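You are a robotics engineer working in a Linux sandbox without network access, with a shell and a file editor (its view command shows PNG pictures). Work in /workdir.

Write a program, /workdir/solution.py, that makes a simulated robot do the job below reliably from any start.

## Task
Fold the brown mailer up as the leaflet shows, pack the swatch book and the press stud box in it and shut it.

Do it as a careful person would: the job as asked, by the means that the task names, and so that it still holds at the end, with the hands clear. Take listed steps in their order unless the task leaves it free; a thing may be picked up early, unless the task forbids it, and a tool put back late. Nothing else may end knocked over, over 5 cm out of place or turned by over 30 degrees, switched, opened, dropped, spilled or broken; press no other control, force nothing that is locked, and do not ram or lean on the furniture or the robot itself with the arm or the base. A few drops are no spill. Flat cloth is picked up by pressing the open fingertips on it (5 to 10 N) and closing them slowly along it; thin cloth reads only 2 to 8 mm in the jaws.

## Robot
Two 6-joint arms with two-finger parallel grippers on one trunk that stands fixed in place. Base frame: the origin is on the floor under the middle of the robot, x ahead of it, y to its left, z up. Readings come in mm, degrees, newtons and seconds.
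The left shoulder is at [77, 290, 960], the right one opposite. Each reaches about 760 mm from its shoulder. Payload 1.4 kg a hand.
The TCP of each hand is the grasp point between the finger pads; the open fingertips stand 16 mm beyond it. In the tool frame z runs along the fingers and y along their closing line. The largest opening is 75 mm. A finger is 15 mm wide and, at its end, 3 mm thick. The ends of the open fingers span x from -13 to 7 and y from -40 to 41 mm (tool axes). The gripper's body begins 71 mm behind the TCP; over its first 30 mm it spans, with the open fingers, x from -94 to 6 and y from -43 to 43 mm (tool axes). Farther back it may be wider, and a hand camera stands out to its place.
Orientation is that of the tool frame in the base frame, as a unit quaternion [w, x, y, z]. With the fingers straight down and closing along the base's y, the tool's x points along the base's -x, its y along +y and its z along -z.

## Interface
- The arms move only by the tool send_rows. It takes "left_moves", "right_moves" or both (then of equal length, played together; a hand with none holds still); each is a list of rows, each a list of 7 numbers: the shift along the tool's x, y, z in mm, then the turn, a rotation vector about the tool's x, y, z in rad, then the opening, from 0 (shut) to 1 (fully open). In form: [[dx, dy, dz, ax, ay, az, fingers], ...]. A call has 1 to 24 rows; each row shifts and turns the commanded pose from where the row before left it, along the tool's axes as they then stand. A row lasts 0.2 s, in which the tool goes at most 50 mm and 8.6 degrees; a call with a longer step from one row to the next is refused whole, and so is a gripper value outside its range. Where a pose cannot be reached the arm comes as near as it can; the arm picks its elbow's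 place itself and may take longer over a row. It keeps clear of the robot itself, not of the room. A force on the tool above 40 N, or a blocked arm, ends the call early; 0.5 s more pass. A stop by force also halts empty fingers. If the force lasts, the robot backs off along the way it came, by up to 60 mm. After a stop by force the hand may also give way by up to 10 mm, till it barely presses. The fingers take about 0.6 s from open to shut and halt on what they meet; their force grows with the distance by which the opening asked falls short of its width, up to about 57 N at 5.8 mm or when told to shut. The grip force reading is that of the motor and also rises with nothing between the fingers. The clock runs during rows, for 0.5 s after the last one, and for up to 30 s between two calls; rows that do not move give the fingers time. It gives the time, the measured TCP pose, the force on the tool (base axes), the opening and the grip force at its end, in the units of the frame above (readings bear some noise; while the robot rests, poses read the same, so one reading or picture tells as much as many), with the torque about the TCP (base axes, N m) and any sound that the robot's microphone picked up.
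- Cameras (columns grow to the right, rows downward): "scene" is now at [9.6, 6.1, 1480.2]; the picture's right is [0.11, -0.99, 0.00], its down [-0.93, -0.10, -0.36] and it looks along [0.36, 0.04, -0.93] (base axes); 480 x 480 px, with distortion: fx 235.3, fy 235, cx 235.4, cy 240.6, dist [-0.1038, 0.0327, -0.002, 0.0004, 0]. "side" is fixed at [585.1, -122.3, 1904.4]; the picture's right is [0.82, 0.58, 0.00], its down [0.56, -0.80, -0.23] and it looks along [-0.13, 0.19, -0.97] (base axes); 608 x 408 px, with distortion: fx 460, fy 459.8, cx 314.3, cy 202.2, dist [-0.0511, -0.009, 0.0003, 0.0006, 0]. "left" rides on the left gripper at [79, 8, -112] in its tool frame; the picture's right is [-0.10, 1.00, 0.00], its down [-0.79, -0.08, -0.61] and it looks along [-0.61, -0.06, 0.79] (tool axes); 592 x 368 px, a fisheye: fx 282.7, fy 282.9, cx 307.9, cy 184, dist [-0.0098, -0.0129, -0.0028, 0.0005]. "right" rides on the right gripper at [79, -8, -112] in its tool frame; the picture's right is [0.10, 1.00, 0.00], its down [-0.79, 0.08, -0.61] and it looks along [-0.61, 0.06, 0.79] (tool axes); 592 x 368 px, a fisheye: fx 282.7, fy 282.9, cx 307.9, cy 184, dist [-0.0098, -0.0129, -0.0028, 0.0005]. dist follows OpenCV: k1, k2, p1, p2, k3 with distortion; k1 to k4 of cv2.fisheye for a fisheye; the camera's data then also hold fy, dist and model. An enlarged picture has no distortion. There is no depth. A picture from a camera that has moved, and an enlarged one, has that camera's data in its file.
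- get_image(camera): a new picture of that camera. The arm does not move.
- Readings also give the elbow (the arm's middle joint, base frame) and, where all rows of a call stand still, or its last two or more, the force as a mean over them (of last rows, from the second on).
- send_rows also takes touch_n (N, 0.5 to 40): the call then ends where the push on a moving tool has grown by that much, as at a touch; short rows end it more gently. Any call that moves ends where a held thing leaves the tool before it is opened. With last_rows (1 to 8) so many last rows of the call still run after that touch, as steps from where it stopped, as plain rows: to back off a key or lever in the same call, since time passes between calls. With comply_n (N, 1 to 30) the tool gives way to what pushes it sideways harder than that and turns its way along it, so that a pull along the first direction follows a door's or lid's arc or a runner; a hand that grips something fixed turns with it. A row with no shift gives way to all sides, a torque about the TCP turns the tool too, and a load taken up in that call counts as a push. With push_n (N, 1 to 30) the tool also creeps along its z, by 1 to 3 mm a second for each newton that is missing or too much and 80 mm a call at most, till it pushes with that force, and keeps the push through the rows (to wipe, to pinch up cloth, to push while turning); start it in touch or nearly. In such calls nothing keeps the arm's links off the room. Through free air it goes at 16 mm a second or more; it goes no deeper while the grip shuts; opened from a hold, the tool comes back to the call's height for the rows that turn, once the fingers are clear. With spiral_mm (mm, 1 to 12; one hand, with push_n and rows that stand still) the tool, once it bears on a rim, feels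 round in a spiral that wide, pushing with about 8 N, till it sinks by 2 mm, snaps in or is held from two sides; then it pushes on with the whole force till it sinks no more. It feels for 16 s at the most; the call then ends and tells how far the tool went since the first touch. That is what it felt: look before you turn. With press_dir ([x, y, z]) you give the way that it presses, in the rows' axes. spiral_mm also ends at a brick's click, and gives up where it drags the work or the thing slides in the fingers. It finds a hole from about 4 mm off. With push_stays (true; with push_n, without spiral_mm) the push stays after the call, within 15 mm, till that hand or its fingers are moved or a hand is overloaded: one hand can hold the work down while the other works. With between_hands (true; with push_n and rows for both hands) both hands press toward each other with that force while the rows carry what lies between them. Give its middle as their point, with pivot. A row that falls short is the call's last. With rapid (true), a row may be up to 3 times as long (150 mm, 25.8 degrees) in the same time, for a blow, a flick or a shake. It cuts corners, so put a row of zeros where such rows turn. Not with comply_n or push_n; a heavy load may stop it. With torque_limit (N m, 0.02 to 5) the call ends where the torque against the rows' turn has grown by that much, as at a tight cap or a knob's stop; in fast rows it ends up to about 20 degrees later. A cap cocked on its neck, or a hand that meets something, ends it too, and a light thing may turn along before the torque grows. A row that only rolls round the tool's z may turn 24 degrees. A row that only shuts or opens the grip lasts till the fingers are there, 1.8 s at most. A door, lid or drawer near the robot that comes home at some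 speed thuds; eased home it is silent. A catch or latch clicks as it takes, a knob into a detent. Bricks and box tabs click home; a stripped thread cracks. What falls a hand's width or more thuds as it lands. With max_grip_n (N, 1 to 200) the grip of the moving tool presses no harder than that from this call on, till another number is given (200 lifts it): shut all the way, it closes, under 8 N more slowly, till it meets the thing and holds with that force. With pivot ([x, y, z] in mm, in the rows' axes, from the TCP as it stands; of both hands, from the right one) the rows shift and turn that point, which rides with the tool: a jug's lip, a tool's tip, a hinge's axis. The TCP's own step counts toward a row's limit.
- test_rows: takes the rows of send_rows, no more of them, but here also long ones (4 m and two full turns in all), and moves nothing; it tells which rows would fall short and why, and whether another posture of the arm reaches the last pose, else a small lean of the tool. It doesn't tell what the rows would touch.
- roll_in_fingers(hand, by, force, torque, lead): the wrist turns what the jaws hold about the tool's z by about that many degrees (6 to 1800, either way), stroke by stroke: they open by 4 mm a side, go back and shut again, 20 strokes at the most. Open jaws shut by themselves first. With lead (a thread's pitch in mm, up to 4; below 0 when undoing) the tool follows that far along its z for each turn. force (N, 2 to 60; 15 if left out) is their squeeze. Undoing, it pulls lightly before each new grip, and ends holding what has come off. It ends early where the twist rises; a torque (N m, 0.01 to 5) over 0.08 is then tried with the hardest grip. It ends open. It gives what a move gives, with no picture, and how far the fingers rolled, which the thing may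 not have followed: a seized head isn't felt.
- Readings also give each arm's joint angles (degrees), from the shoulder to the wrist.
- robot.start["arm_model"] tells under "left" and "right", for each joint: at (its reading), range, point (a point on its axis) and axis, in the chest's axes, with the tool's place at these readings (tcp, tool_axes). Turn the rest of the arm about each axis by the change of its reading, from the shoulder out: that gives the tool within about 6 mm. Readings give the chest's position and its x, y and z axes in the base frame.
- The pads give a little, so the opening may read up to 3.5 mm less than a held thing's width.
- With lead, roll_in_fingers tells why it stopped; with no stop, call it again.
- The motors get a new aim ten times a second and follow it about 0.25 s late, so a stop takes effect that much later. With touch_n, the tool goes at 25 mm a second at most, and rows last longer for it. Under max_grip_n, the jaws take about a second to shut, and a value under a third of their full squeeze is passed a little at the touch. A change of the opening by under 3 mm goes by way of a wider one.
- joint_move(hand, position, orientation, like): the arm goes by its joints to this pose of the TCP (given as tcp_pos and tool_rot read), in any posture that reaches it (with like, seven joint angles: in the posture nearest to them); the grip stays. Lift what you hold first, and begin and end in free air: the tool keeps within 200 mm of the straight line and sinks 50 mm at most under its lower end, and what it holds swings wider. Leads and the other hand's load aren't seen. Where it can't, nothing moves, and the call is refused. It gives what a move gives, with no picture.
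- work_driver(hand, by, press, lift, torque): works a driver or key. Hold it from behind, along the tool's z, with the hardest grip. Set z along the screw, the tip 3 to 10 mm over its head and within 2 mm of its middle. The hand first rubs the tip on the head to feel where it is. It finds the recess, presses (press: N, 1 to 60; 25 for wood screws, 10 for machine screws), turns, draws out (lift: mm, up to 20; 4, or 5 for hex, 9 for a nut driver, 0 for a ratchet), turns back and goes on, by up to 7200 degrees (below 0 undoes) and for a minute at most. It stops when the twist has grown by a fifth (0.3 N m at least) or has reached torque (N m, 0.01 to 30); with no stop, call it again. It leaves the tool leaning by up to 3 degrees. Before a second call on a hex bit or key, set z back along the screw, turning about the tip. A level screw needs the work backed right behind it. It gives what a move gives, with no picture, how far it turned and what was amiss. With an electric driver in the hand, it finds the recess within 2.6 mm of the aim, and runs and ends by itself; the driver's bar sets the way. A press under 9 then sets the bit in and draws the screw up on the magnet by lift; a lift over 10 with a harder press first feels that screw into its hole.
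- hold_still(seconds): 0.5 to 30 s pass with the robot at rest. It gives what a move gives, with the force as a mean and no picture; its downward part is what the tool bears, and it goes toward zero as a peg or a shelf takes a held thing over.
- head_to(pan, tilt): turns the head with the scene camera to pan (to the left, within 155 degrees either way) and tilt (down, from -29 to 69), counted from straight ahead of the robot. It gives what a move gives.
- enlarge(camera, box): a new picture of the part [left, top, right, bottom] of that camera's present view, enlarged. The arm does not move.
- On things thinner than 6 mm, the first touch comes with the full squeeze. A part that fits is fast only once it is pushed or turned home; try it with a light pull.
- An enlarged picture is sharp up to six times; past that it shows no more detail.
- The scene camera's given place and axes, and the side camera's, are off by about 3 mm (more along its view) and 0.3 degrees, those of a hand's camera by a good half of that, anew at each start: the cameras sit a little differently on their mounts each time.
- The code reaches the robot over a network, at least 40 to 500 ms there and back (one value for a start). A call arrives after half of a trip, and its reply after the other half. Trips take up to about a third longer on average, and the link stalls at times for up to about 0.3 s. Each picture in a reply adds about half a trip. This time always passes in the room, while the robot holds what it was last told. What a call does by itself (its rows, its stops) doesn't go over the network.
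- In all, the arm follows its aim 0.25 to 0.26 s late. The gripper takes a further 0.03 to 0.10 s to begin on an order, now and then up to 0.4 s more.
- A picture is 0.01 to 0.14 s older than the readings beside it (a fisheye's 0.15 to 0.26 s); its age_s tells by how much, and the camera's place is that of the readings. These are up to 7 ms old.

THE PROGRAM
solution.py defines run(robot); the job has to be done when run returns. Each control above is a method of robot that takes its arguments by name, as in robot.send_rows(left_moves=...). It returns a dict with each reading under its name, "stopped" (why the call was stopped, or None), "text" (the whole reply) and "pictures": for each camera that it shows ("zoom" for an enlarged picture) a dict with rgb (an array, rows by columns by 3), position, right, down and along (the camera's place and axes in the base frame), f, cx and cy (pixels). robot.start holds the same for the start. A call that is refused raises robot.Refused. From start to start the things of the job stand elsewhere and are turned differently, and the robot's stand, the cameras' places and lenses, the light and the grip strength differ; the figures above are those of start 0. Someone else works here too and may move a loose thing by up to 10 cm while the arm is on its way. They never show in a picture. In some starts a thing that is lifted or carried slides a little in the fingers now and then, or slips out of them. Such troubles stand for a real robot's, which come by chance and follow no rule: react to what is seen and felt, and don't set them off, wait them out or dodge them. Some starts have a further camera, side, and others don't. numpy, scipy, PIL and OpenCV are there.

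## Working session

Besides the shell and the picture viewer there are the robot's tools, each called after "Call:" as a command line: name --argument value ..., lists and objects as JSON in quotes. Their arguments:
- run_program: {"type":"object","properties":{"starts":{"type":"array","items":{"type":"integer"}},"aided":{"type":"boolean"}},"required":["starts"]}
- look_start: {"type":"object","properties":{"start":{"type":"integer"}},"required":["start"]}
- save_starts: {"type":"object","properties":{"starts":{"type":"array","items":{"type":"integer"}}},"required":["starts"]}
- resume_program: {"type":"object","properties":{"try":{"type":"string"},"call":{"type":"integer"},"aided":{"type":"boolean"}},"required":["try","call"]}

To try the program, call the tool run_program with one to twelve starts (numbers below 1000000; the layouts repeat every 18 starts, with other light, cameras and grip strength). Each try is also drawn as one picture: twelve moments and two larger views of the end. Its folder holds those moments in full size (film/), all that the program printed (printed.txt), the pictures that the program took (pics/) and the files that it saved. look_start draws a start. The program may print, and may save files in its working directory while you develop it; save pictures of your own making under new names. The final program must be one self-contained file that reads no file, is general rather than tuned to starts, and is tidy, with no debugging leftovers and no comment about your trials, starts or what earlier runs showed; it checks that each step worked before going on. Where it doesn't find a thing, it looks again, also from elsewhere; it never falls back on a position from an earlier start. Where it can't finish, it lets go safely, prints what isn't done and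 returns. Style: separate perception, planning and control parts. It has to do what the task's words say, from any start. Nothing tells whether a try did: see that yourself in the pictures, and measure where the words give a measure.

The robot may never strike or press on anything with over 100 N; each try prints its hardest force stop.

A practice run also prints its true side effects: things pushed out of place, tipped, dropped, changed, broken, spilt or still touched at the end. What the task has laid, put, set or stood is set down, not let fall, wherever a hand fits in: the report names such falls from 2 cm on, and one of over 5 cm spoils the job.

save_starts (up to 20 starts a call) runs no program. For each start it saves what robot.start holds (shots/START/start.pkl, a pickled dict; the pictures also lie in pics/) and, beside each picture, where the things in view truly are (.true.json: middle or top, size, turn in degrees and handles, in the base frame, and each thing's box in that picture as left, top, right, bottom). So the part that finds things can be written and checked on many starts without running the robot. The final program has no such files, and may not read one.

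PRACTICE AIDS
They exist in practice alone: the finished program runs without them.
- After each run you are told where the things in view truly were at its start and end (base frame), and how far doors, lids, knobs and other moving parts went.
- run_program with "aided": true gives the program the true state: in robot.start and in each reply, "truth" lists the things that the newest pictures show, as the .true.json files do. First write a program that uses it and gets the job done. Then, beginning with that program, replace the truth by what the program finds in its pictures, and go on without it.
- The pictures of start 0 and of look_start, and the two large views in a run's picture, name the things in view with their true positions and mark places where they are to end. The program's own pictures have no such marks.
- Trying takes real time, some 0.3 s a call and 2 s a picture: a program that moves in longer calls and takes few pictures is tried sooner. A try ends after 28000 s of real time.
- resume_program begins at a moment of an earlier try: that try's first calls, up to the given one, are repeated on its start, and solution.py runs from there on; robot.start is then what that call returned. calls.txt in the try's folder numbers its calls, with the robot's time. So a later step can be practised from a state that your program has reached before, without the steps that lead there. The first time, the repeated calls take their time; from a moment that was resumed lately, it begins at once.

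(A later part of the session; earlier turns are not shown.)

View /workdir/pics/m.png

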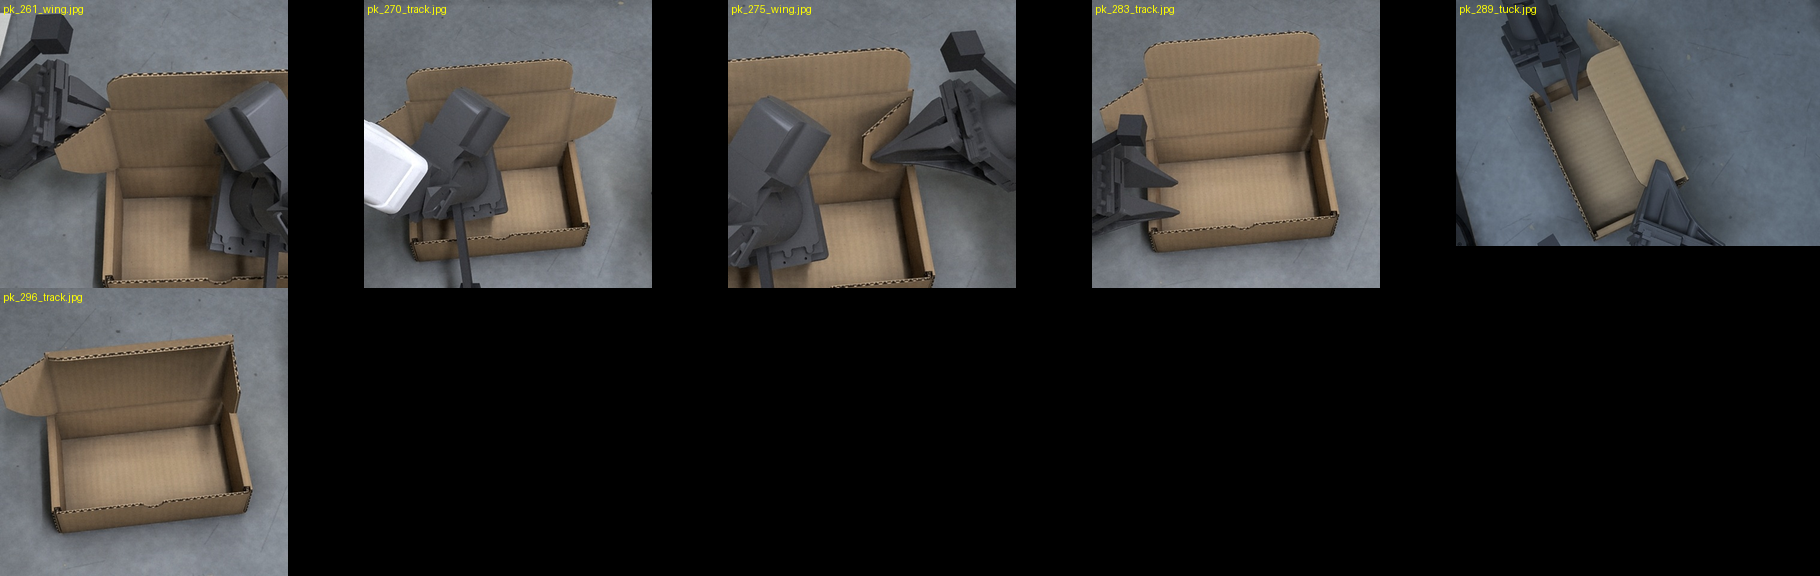

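```bash
cd /workdir && ls && wc -l src/*.py tools/*.py
```

```text
exp
pics
runs
shots
solution.py
src
start0
tools
   383 src/a_model.py
   200 src/b_see.py
   134 src/c_track.py
   221 src/d_ctl.py
    27 src/dev.py
    58 src/kin.py
    39 src/lib0.py
    38 src/vis0.py
    90 src/x_ch.py
    50 src/x_lid.py
    32 src/y_exp.py
    67 src/z_dev.py
     9 tools/build.py
    23 tools/cal1.py
    34 tools/cal2.py
    47 tools/dry.py
    36 tools/fitfk.py
    32 tools/geo1.py
     2 tools/lib.py
     5 tools/log.py
    14 tools/mont.py
    31 tools/ov.py
   142 tools/sim.py
    19 tools/t1.py
    17 tools/t2.py
    27 tools/tip1.py
  1777 total
## ctx4
028: ear press on ear tops slid off (fragile; dropped). walk_under arc to 70 OK (o=64 -> rest 30). Ideas: F) overbend F,B to 140 + hold (rest~81) and roll over anyway; H) other hand pinches BOTH its ears at X=0 with light grip and strokes down.
tools/sim.py = my own offline mujoco surrogate (dev only, never in solution).
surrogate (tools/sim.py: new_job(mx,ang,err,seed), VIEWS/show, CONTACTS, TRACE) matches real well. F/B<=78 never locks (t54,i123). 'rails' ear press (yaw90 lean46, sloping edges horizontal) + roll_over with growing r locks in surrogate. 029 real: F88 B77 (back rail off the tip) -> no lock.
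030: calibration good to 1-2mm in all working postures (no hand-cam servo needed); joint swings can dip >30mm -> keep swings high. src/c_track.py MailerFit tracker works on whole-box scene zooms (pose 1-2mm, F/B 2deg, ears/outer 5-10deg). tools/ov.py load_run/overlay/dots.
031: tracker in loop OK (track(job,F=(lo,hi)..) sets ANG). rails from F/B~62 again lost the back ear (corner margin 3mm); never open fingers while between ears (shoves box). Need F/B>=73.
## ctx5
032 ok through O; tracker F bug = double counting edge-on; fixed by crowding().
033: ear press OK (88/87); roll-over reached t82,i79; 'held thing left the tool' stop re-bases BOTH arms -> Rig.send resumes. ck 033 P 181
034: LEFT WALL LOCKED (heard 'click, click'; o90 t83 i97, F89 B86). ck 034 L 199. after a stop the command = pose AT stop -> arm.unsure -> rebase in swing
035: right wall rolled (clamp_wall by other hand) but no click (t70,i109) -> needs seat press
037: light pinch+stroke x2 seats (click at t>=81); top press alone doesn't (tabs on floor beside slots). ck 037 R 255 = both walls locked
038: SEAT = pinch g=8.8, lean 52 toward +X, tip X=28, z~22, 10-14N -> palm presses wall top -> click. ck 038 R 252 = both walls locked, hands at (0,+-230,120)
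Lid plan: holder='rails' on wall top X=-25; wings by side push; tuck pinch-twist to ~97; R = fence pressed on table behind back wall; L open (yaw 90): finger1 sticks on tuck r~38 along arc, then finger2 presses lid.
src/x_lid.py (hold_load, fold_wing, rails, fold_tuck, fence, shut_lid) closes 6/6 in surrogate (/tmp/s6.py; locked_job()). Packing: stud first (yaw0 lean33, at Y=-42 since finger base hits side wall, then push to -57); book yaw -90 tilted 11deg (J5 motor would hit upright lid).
```

```bash
cd /workdir && cat src/d_ctl.py src/y_exp.py src/z_dev.py
```

```text
# =============================================================================
# Control
# =============================================================================

JOINT_LAG = vec(0.2, 0.75, 0.35, 0.35, 0.35, 0.35)    # degrees by which friction holds a joint back
JOINT_SAG = vec(0, 0.2, 0, 0.1, 0, 0)
NO_FORCE = np.zeros(3)


class Aim:
    """What a hand is to do at one moment: its true pose, the force it exerts, its opening in mm."""

    def __init__(self, pose, force=NO_FORCE, opening=None):
        self.pose, self.force, self.opening = pose, np.asarray(force, float), opening

    def toward(self, other, share):
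        turn = from_rotvec(to_rotvec(other.pose.R @ self.pose.R.T) * share)
        tip = self.pose(TIP) + (other.pose(TIP) - self.pose(TIP)) * share
        return Aim(tool_at(tip, turn @ self.pose.R), self.force + (other.force - self.force) * share, other.opening)


class Arm:
    """Turns aims into rows, making up for the arm's errors, softness and friction."""

    def __init__(self, hand, rig):
        self.hand, self.side, self.rig = hand, SIDE[hand], rig
        self.errors = ArmErrors(hand)
        self.way = np.zeros(6)
        self.command, self.unsure = self.read_pose(), True
        self.goal_joints = self.read_joints()
        self.aim = Aim(self.errors.tool(self.goal_joints), opening=self.width)

    def reading(self, name):
        return self.rig.readings[f"{self.hand}_{name}"]

    def read_pose(self):
        return Pose(self.reading("tcp_pos"), Rotation.from_quat(np.roll(self.reading("tool_rot"), -1)).as_matrix())

    def read_joints(self):
        """Joint angles that agree with the TCP reading, which is the finer of the two."""
        by_joints = forward(self.hand, np.delete(self.reading("joint angles"), 2))
        pose = self.read_pose()
        return inverse(self.hand, pose.nudged(by_joints.minus(pose) * (0, 0, 0, 0.5, 0.5, 0.5)))[0]

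    @property
    def width(self):
        return float(self.reading("width"))

    @property
    def force(self):
        """What the tool exerts."""
        readings = self.rig.readings
        return -vec(*readings.get(f"{self.hand}_mean force", readings[f"{self.hand}_contact_force"]))

    @property
    def pose(self):
        force = self.force
        return self.errors.tool(self.read_joints(), self.way[0], force if np.linalg.norm(force) > 2.5 else None)

    @property
    def tip(self):
        return self.pose(TIP)

    def command_for(self, aim):
        q, margin = self.errors.joints(aim.pose, aim.force)
        if margin < -3:
            raise Failure(f"the {self.hand} arm does not reach {aim.pose.p.round()}")
        self.way = np.clip(self.way + (q - self.goal_joints) / 0.15, -1, 1)
        self.goal_joints = q
        self.aim = Aim(aim.pose, aim.force, self.aim.opening if aim.opening is None else aim.opening)
        q = q + JOINT_LAG * self.way - JOINT_SAG + SERVO_GIVE * push_torques(self.hand, q, aim.force)
        q = np.clip(q, JOINT_LOW + 1, JOINT_HIGH - 1)
        q[2] = max(q[2], 24.0)
        return forward(self.hand, q)

    def row_to(self, command):
        step = command.pose.minus(self.command)
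        row = [*(step[:3] @ self.command.R), *np.radians(step[3:] @ self.command.R),
               np.clip(command.opening / FULL_OPENING, 0, 1)]
        self.command = command.pose
        return [float(value) for value in row]


class Rig:
    """The robot: its two arms, its cameras and its latest readings."""

    def __init__(self, robot):
        self.robot = robot
        self.readings = robot.start
        self.left, self.right = Arm("left", self), Arm("right", self)
        self.arms = (self.left, self.right)
        self.heard = ""

    def call(self, name, **arguments):
        reply = getattr(self.robot, name)(**arguments)
        if "left_tcp_pos" in reply:
            self.readings = reply
            self.heard += reply["text"]
        return reply

    def picture(self, camera):
        return self.call("get_image", camera=camera)["pictures"][camera]

    def play(self, paths, rest=0):
        """Plays one aim a row for each arm in `paths`, then `rest` still rows."""
        self.send([{arm: Aim(arm.command_for(path[min(i, len(path) - 1)]), opening=arm.aim.opening)
                    for arm, path in paths.items()} for i in range(max(map(len, paths.values())) + rest)])

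    def send(self, commands):
        """Sends commanded poses in steps that a row allows; goes on where a flap merely left the fingers."""
        steps, last = [], {arm: Aim(arm.command) for arm in commands[0]}
        for ends in commands:
            ways = [ends[arm].pose.minus(last[arm].pose) for arm in ends]
            parts = 1 + int(max(max(np.linalg.norm(way[:3]) / 46, np.linalg.norm(way[3:]) / 8.3) for way in ways))
            steps += [{arm: last[arm].toward(ends[arm], (k + 1) / parts) for arm in ends} for k in range(parts)]
            last = ends
        for part in np.array_split(np.arange(len(steps)), (len(steps) + 23) // 24):
            rows = {f"{arm.hand}_moves": [arm.row_to(steps[i][arm]) for i in part] for arm in last}
            stopped = self.call("send_rows", **rows)["stopped"]
            if stopped:
                wanted = {arm: Aim(arm.command, opening=arm.aim.opening) for arm in self.arms}
                for arm in self.arms:
                    arm.command, arm.unsure = arm.read_pose(), True
                if "left the tool" not in stopped:
                    raise Failure(f"a move was {stopped}")
                done = part[0] + int(re.search(r"row (\d+)", stopped)[1])
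                return self.send([wanted | step for step in steps[done - 1:] + steps[-1:]])

    def grip(self, arm, opening, force=200):
        """Opens or shuts the fingers on the spot; they press no harder than `force` from now on."""
        arm.aim.opening = opening
        rows = [arm.row_to(Aim(arm.command, opening=opening))] * 2
        self.call("send_rows", max_grip_n=force, **{f"{arm.hand}_moves": rows})

    def move(self, aims, speed=12.0, turn=5.0, rest=0):
        """Moves arms in step along straight lines through their lists of aims, at most `speed` mm a row."""
        paths = {arm: [] for arm in aims}
        last = {arm: arm.aim for arm in aims}
        for i in range(max(map(len, aims.values()))):
            ends = {arm: way[min(i, len(way) - 1)] for arm, way in aims.items()}
            count = 1 + int(max(max(np.linalg.norm(ends[arm].pose(TIP) - last[arm].pose(TIP)) / speed,
                                    np.linalg.norm(ends[arm].pose.minus(last[arm].pose)[3:]) / turn,
                                    np.linalg.norm(ends[arm].force - last[arm].force) / 2.5) for arm in aims))
            for arm in aims:
                paths[arm] += [last[arm].toward(ends[arm], (k + 1) / count) for k in range(count)]
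            last = ends
        self.play(paths, rest)

    def swing(self, aims, rest=0):
        """Moves arms through free air to their aims, evenly in their joints."""
        for arm in aims:
            if getattr(arm, "unsure", True):
                self.rebase(arm)
        ends = {arm: arm.errors.joints(aim.pose)[0] for arm, aim in aims.items()}
        count = 2 + int(max(max(np.abs(ends[arm] - arm.goal_joints).max() / 7,
                                np.linalg.norm(aims[arm].pose.p - arm.aim.pose.p) / 35) for arm in aims))
        self.play({arm: [Aim(arm.errors.tool(q), opening=aim.opening)
                         for q in np.linspace(arm.goal_joints, ends[arm], count + 1)[1:-1]] + [aim]
                   for arm, aim in aims.items()}, rest)

    def rebase(self, arm):
        """Makes the robot's own commanded pose known again; the hand has to be in free air."""
        pose = arm.read_pose()
        self.call("joint_move", hand=arm.hand, position=pose.p.tolist(),
                  orientation=np.roll(Rotation.from_matrix(pose.R).as_quat(), 1).tolist(),
                  like=list(arm.reading("joint angles")))
        arm.command, arm.unsure = pose, False
        arm.goal_joints = inverse(arm.hand, pose)[0]
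        arm.aim = Aim(arm.errors.tool(arm.goal_joints), opening=arm.aim.opening)


class Job:
    def __init__(self, robot):
        self.rig = Rig(robot)
        self.left, self.right = self.rig.arms
        self.scene = None
        self.box = None

    def park(self, *arms):
        self.rig.swing({arm: Aim(tool_at((270, 390 * arm.side, 940), tool_axes(0)), opening=0) for arm in arms})

    def close_up(self, points):
        """An enlarged scene picture that holds the given points."""
        pixels = self.scene.project(points)
        middle = (pixels.min(0) + pixels.max(0)) / 2
        half = max(np.ptp(pixels, axis=0).max() / 2, 38)
        box = np.clip(np.r_[middle - half, middle + half], 0, self.scene.rgb.shape[0] - 1)
        reply = self.rig.call("enlarge", camera="scene", box=[int(v) for v in box])
        return View(reply["pictures"]["zoom"], self.scene.pose)

    def survey(self):
        self.rig.call("head_to", pan=0, tilt=60)
        self.park(*self.rig.arms)
        for arm in self.rig.arms:
            self.rig.rebase(arm)
        self.scene = View(self.rig.picture("scene"))
        rough, score = search_blank(self.scene)
        view = self.close_up(rough(np.c_[OUTLINE, np.zeros(len(OUTLINE))]))
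        level = fit_blank(view, rough, (20, 20, 0.01, 0.001, 0.001, 5), (20, 10, 5, 3))[0]
        seen, _, agreeing = fit_blank(view, level, (5, 5, 5, 0.3, 0.3, 1), (3, 3))
        self.box = on_table(*seen.p[:2], seen.heading)
        self.scene.pose = self.box @ seen.inv() @ self.scene.pose

    def calibrate(self, arm):
        shots = []
        target = self.box((40, 20 * arm.side, 0))
        azimuth = atan2(*(target - arm_base(arm.hand))[1::-1])
        for roll, lean, toward, distance in ((-90, 25, 0, 290), (-55, 30, -90, 270), (-20, 0, 0, 250), (0, 30, 0, 330),
                                             (30, 30, 90, 280), (60, 15, 180, 250), (95, 25, 30, 300), (90, 15, -90, 240)):
            R = tool_axes(azimuth + roll * arm.side, lean, azimuth + toward * arm.side)
            pose = tool_at(target, R, arm.errors.camera((0, 0, distance)))
            pose = pose.shifted(EZ * max(0, TABLE_Z + 75 - pose.p[2]))
            if arm.errors.joints(pose)[1] > 4:
                self.rig.swing({arm: Aim(pose, opening=0)}, rest=2)
                shots.append((arm.read_joints(), arm.way[0], self.rig.picture(arm.hand)))
        arm.errors, agreeing = fit_arm_errors(arm.hand, shots, self.box)
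        arm.aim.pose = arm.errors.tool(arm.goal_joints)
        say('cal', len(shots), agreeing, arm.errors.params)
        self.park(arm)



# ---- experiment helpers ----
MIRROR=np.diag([1.,-1,1])
def A(p,Rm,f=(0,0,0),g=None,at=TIP): return Aim(tool_at(p,Rm,vec(*at)),vec(*f),g)
def placed(job,arm,a):
    M=np.diag([1.,arm.side,1])
    return Aim(job.box@Pose(M@a.pose.p,M@a.pose.R@M),job.box.R@M@a.force,a.opening)
def go(job,arm,*aims,**k): job.rig.move({arm:[placed(job,arm,a) for a in aims]},**k)
def sw(job,arm,a): job.rig.swing({arm:placed(job,arm,a)})
def W(job,arm,l='',t=.5): job.rig.call('hold_still',seconds=t);where(job,arm,l)
def ip(x,*pairs): return np.interp(x,pairs[::2],pairs[1::2])
def refit(job,guess):
    if DRY: job.box=guess;return
    view=job.close_up(guess(np.c_[OUTLINE,np.zeros(len(OUTLINE))]))
    b,_,n=fit_blank(view,guess,(20,20,.01,.001,.001,5),(30,20,10,5,3,3));job.box=on_table(*b.p[:2],b.heading);say('box',job.box.p,job.box.heading,n)
def hold(job,arm,x,y,f=26,H=tool_axes(-105,35,-105),g=0):
    sw(job,arm,A((x,y,75),H,g=g));go(job,arm,A((x,y,14),H));go(job,arm,A((x,y,7),H),A((x,y,7),H,(0,0,-f)),speed=4)
def unhold(job,arm,h=70):
    p=arm.aim.pose;job.rig.move({arm:[Aim(p),Aim(p.shifted(h*EZ))]})
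def brace(job,arm,f): job.rig.move({arm:[Aim(arm.aim.pose,job.box.R@(vec(*f)*(1,arm.side,1)))]})
def track(job,**ranges):
    ranges={LONG[k]:v for k,v in ranges.items()};g=Mailer(job.box,ANG);P=g.corners();px=job.scene.project(P);c=(px.min(0)+px.max(0))/2;h=np.ptp(px,axis=0).max()/2+10
    r=job.rig.call('enlarge',camera='scene',box=[int(v) for v in np.r_[c-h,c+h]])
    f=MailerFit(View(r['pictures']['zoom'],job.scene.pose),[s for a in job.rig.arms for s in hand_solids(a.hand,a.pose,a.width)])
    m=f.follow(g,ranges);job.box=on_table(*m.pose.p[:2],m.pose.heading);ANG.update(m.angles);job.ang=dict(ANG);T={};e=''
    for t in r.get('truth') or []:
        if t['name']=='brown mailer': e=job.box.minus(on_table(t['centre'][0]+2.8,t['centre'][1]-2,t['yaw']+90))[[0,1,5]].round()
        if 'moves' in t: T[ABBR[t['name'][13:]]]=t['now']
    say('[%d] track'%job.rig.robot.n,job.box.p[:2],job.box.heading,e,'%.2f/%d'%f.agreement(m),' '.join(f"{k}={m[n]:.0f}"+(f"({T[k]:.0f})" if k in T and abs(T[k]-m[n])>2 else '') for k,n in LONG.items() if max(abs(m[n]),abs(T.get(k,0)))>2.5))
    cv2.imwrite('pk_%03d_track.jpg'%job.rig.robot.n,r['pictures']['zoom']['rgb'][...,::-1])
LONG={(n[0].upper()+''.join(w[0] for w in n.split()[1:]) if ' ' in n else {'front':'F','back':'B'}.get(n,n)):n for n in PANELS if n!='floor'}

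# ---- development harness ----
import pickle, base64, zlib, traceback, sys, io
np.set_printoptions(precision=1, suppress=True, linewidth=200, legacy='1.25')
DRY=False;_OUT=None;_SEEN=set()
def say(*a):
    print(*[round(float(x),2) if isinstance(x,(float,np.floating)) else x for x in a],file=_OUT,flush=True)
class Spy:
    def __init__(s,robot,n): s._r=robot;s.start=robot.start;s.Refused=robot.Refused;s.n=n;s.log=[];s.keys=set(robot.start)|{'taken','truth','left_mean force','right_mean force'}
    def __getattr__(s,name):
        def f(**k):
            s.n+=1
            r=getattr(s._r,name)(**k)
            s.log.append((s.n,name,k,{a:b for a,b in r.items()}))
            ex={a:r[a] for a in r if a not in s.keys and 'allow a turn' not in a and 'of its own' not in a}
            odd=[l for l in r['text'].split('\n') if ':' not in l and name not in('enlarge','get_image')]
            if ex or r['stopped'] or odd: say('  #',s.n,name,r['stopped'],ex,odd)
            return r
        return f
class _P(pickle.Pickler):
    def persistent_id(s,o):
        if isinstance(o,Spy): return 'robot'
        if isinstance(o,type) and globals().get(o.__name__) is o and o.__name__!='Rotation': return o.__name__
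        if isinstance(o,np.ndarray) and o.size>50000: return o.shape
def dumps(o): b=io.BytesIO();_P(b).dump(o);return b.getvalue()
def loads(b,spy=None):
    class U(pickle.Unpickler):
        def persistent_load(s,i): return spy if i=='robot' else np.zeros(i,'f') if isinstance(i,tuple) else globals()[i]
    return U(io.BytesIO(b)).load()
def checkpoint(job,name):
    job.ang=dict(ANG);n=job.rig.robot.n;open(f'ck_{name}.pkl','wb').write(pickle.dumps((n,dumps(job))));say('== CK',name,'call',n,'t',job.rig.readings['time_s'])
ABBR={'front wall':'F','back wall':'B','lid':'lid','tuck flap':'tuck'}
for _n in('left','right'):
    for _a,_b in(('front ear','fe'),('back ear','be'),('outer wall','o'),('wall top','t'),('inner wall','i'),('lid wing','w')): ABBR[_n+' '+_a]=_n[0].upper()+_b
def peek(job,label,pt=(30,0,30),half=170,cam='side'):
    """enlarged picture of a fixed camera, prints true state if aided"""
    if cam=='scene': v=job.scene
    elif cam=='side': v=job._side
    if cam in SIDE: r=job.rig.call('get_image',camera=cam)
    else:
        if v is None: return
        P=job.box(pt);c=v.project(P);b=half*v.data['f']/v.pose.inv()(P)[2];H,W=v.rgb.shape[:2]
        r=job.rig.call('enlarge',camera=cam,box=[int(x) for x in np.clip(np.r_[c-b,c+b],0,[W,H,W,H])])
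    a={};s=''
    for t in r.get('truth') or []:
        if 'moves' in t: a[ABBR[t['name'][13:]]]=t['now']
        if t['name']=='brown mailer': s=f"box d{job.box.inv()(t['centre']).round()} a{wrap(t['yaw']+90-job.box.heading):.0f} t{t['tilt']}"
    say('[%d]'%job.rig.robot.n,label,s,' '.join(f'{k}={v:.0f}' for k,v in sorted(a.items()) if abs(v)>.9))
    im=list(r['pictures'].values())[0]['rgb'];cv2.imwrite('pk_%03d_%s.jpg'%(job.rig.robot.n,label.replace(' ','_')),im[...,::-1])
    return a
def where(job,arm,label=''):
    b=job.box;say('   ',arm.hand[0],label,'tip',b.inv()(arm.tip),'err',(arm.tip-arm.aim.pose(TIP))@b.R,'F',arm.force@b.R,'w',arm.width)
def run(robot):
    global _OUT
    _OUT=open('out.txt','w');spy=Spy(robot,0)
    try:
        if STATE:
            spy.n,b=pickle.loads(zlib.decompress(base64.b64decode(STATE)));job=loads(b,spy)
            if 'left_tcp_pos' in robot.start: job.rig.readings=robot.start
            ANG.update(getattr(job,'ang',{}))
            spy.keys|=set(job.rig.readings)
        else:
            job=Job(spy);p=robot.start['pictures'].get('side');job._side=View(p) if p else None
        experiment(job)
    except Exception:
        say(traceback.format_exc()[-900:])
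    pickle.dump([(n,a,k,{x:({c:{u:w for u,w in p.items() if u!='rgb'} for c,p in y.items()} if x=='pictures' else y) for x,y in r.items()}) for n,a,k,r in spy.log],open('log.pkl','wb'))
```

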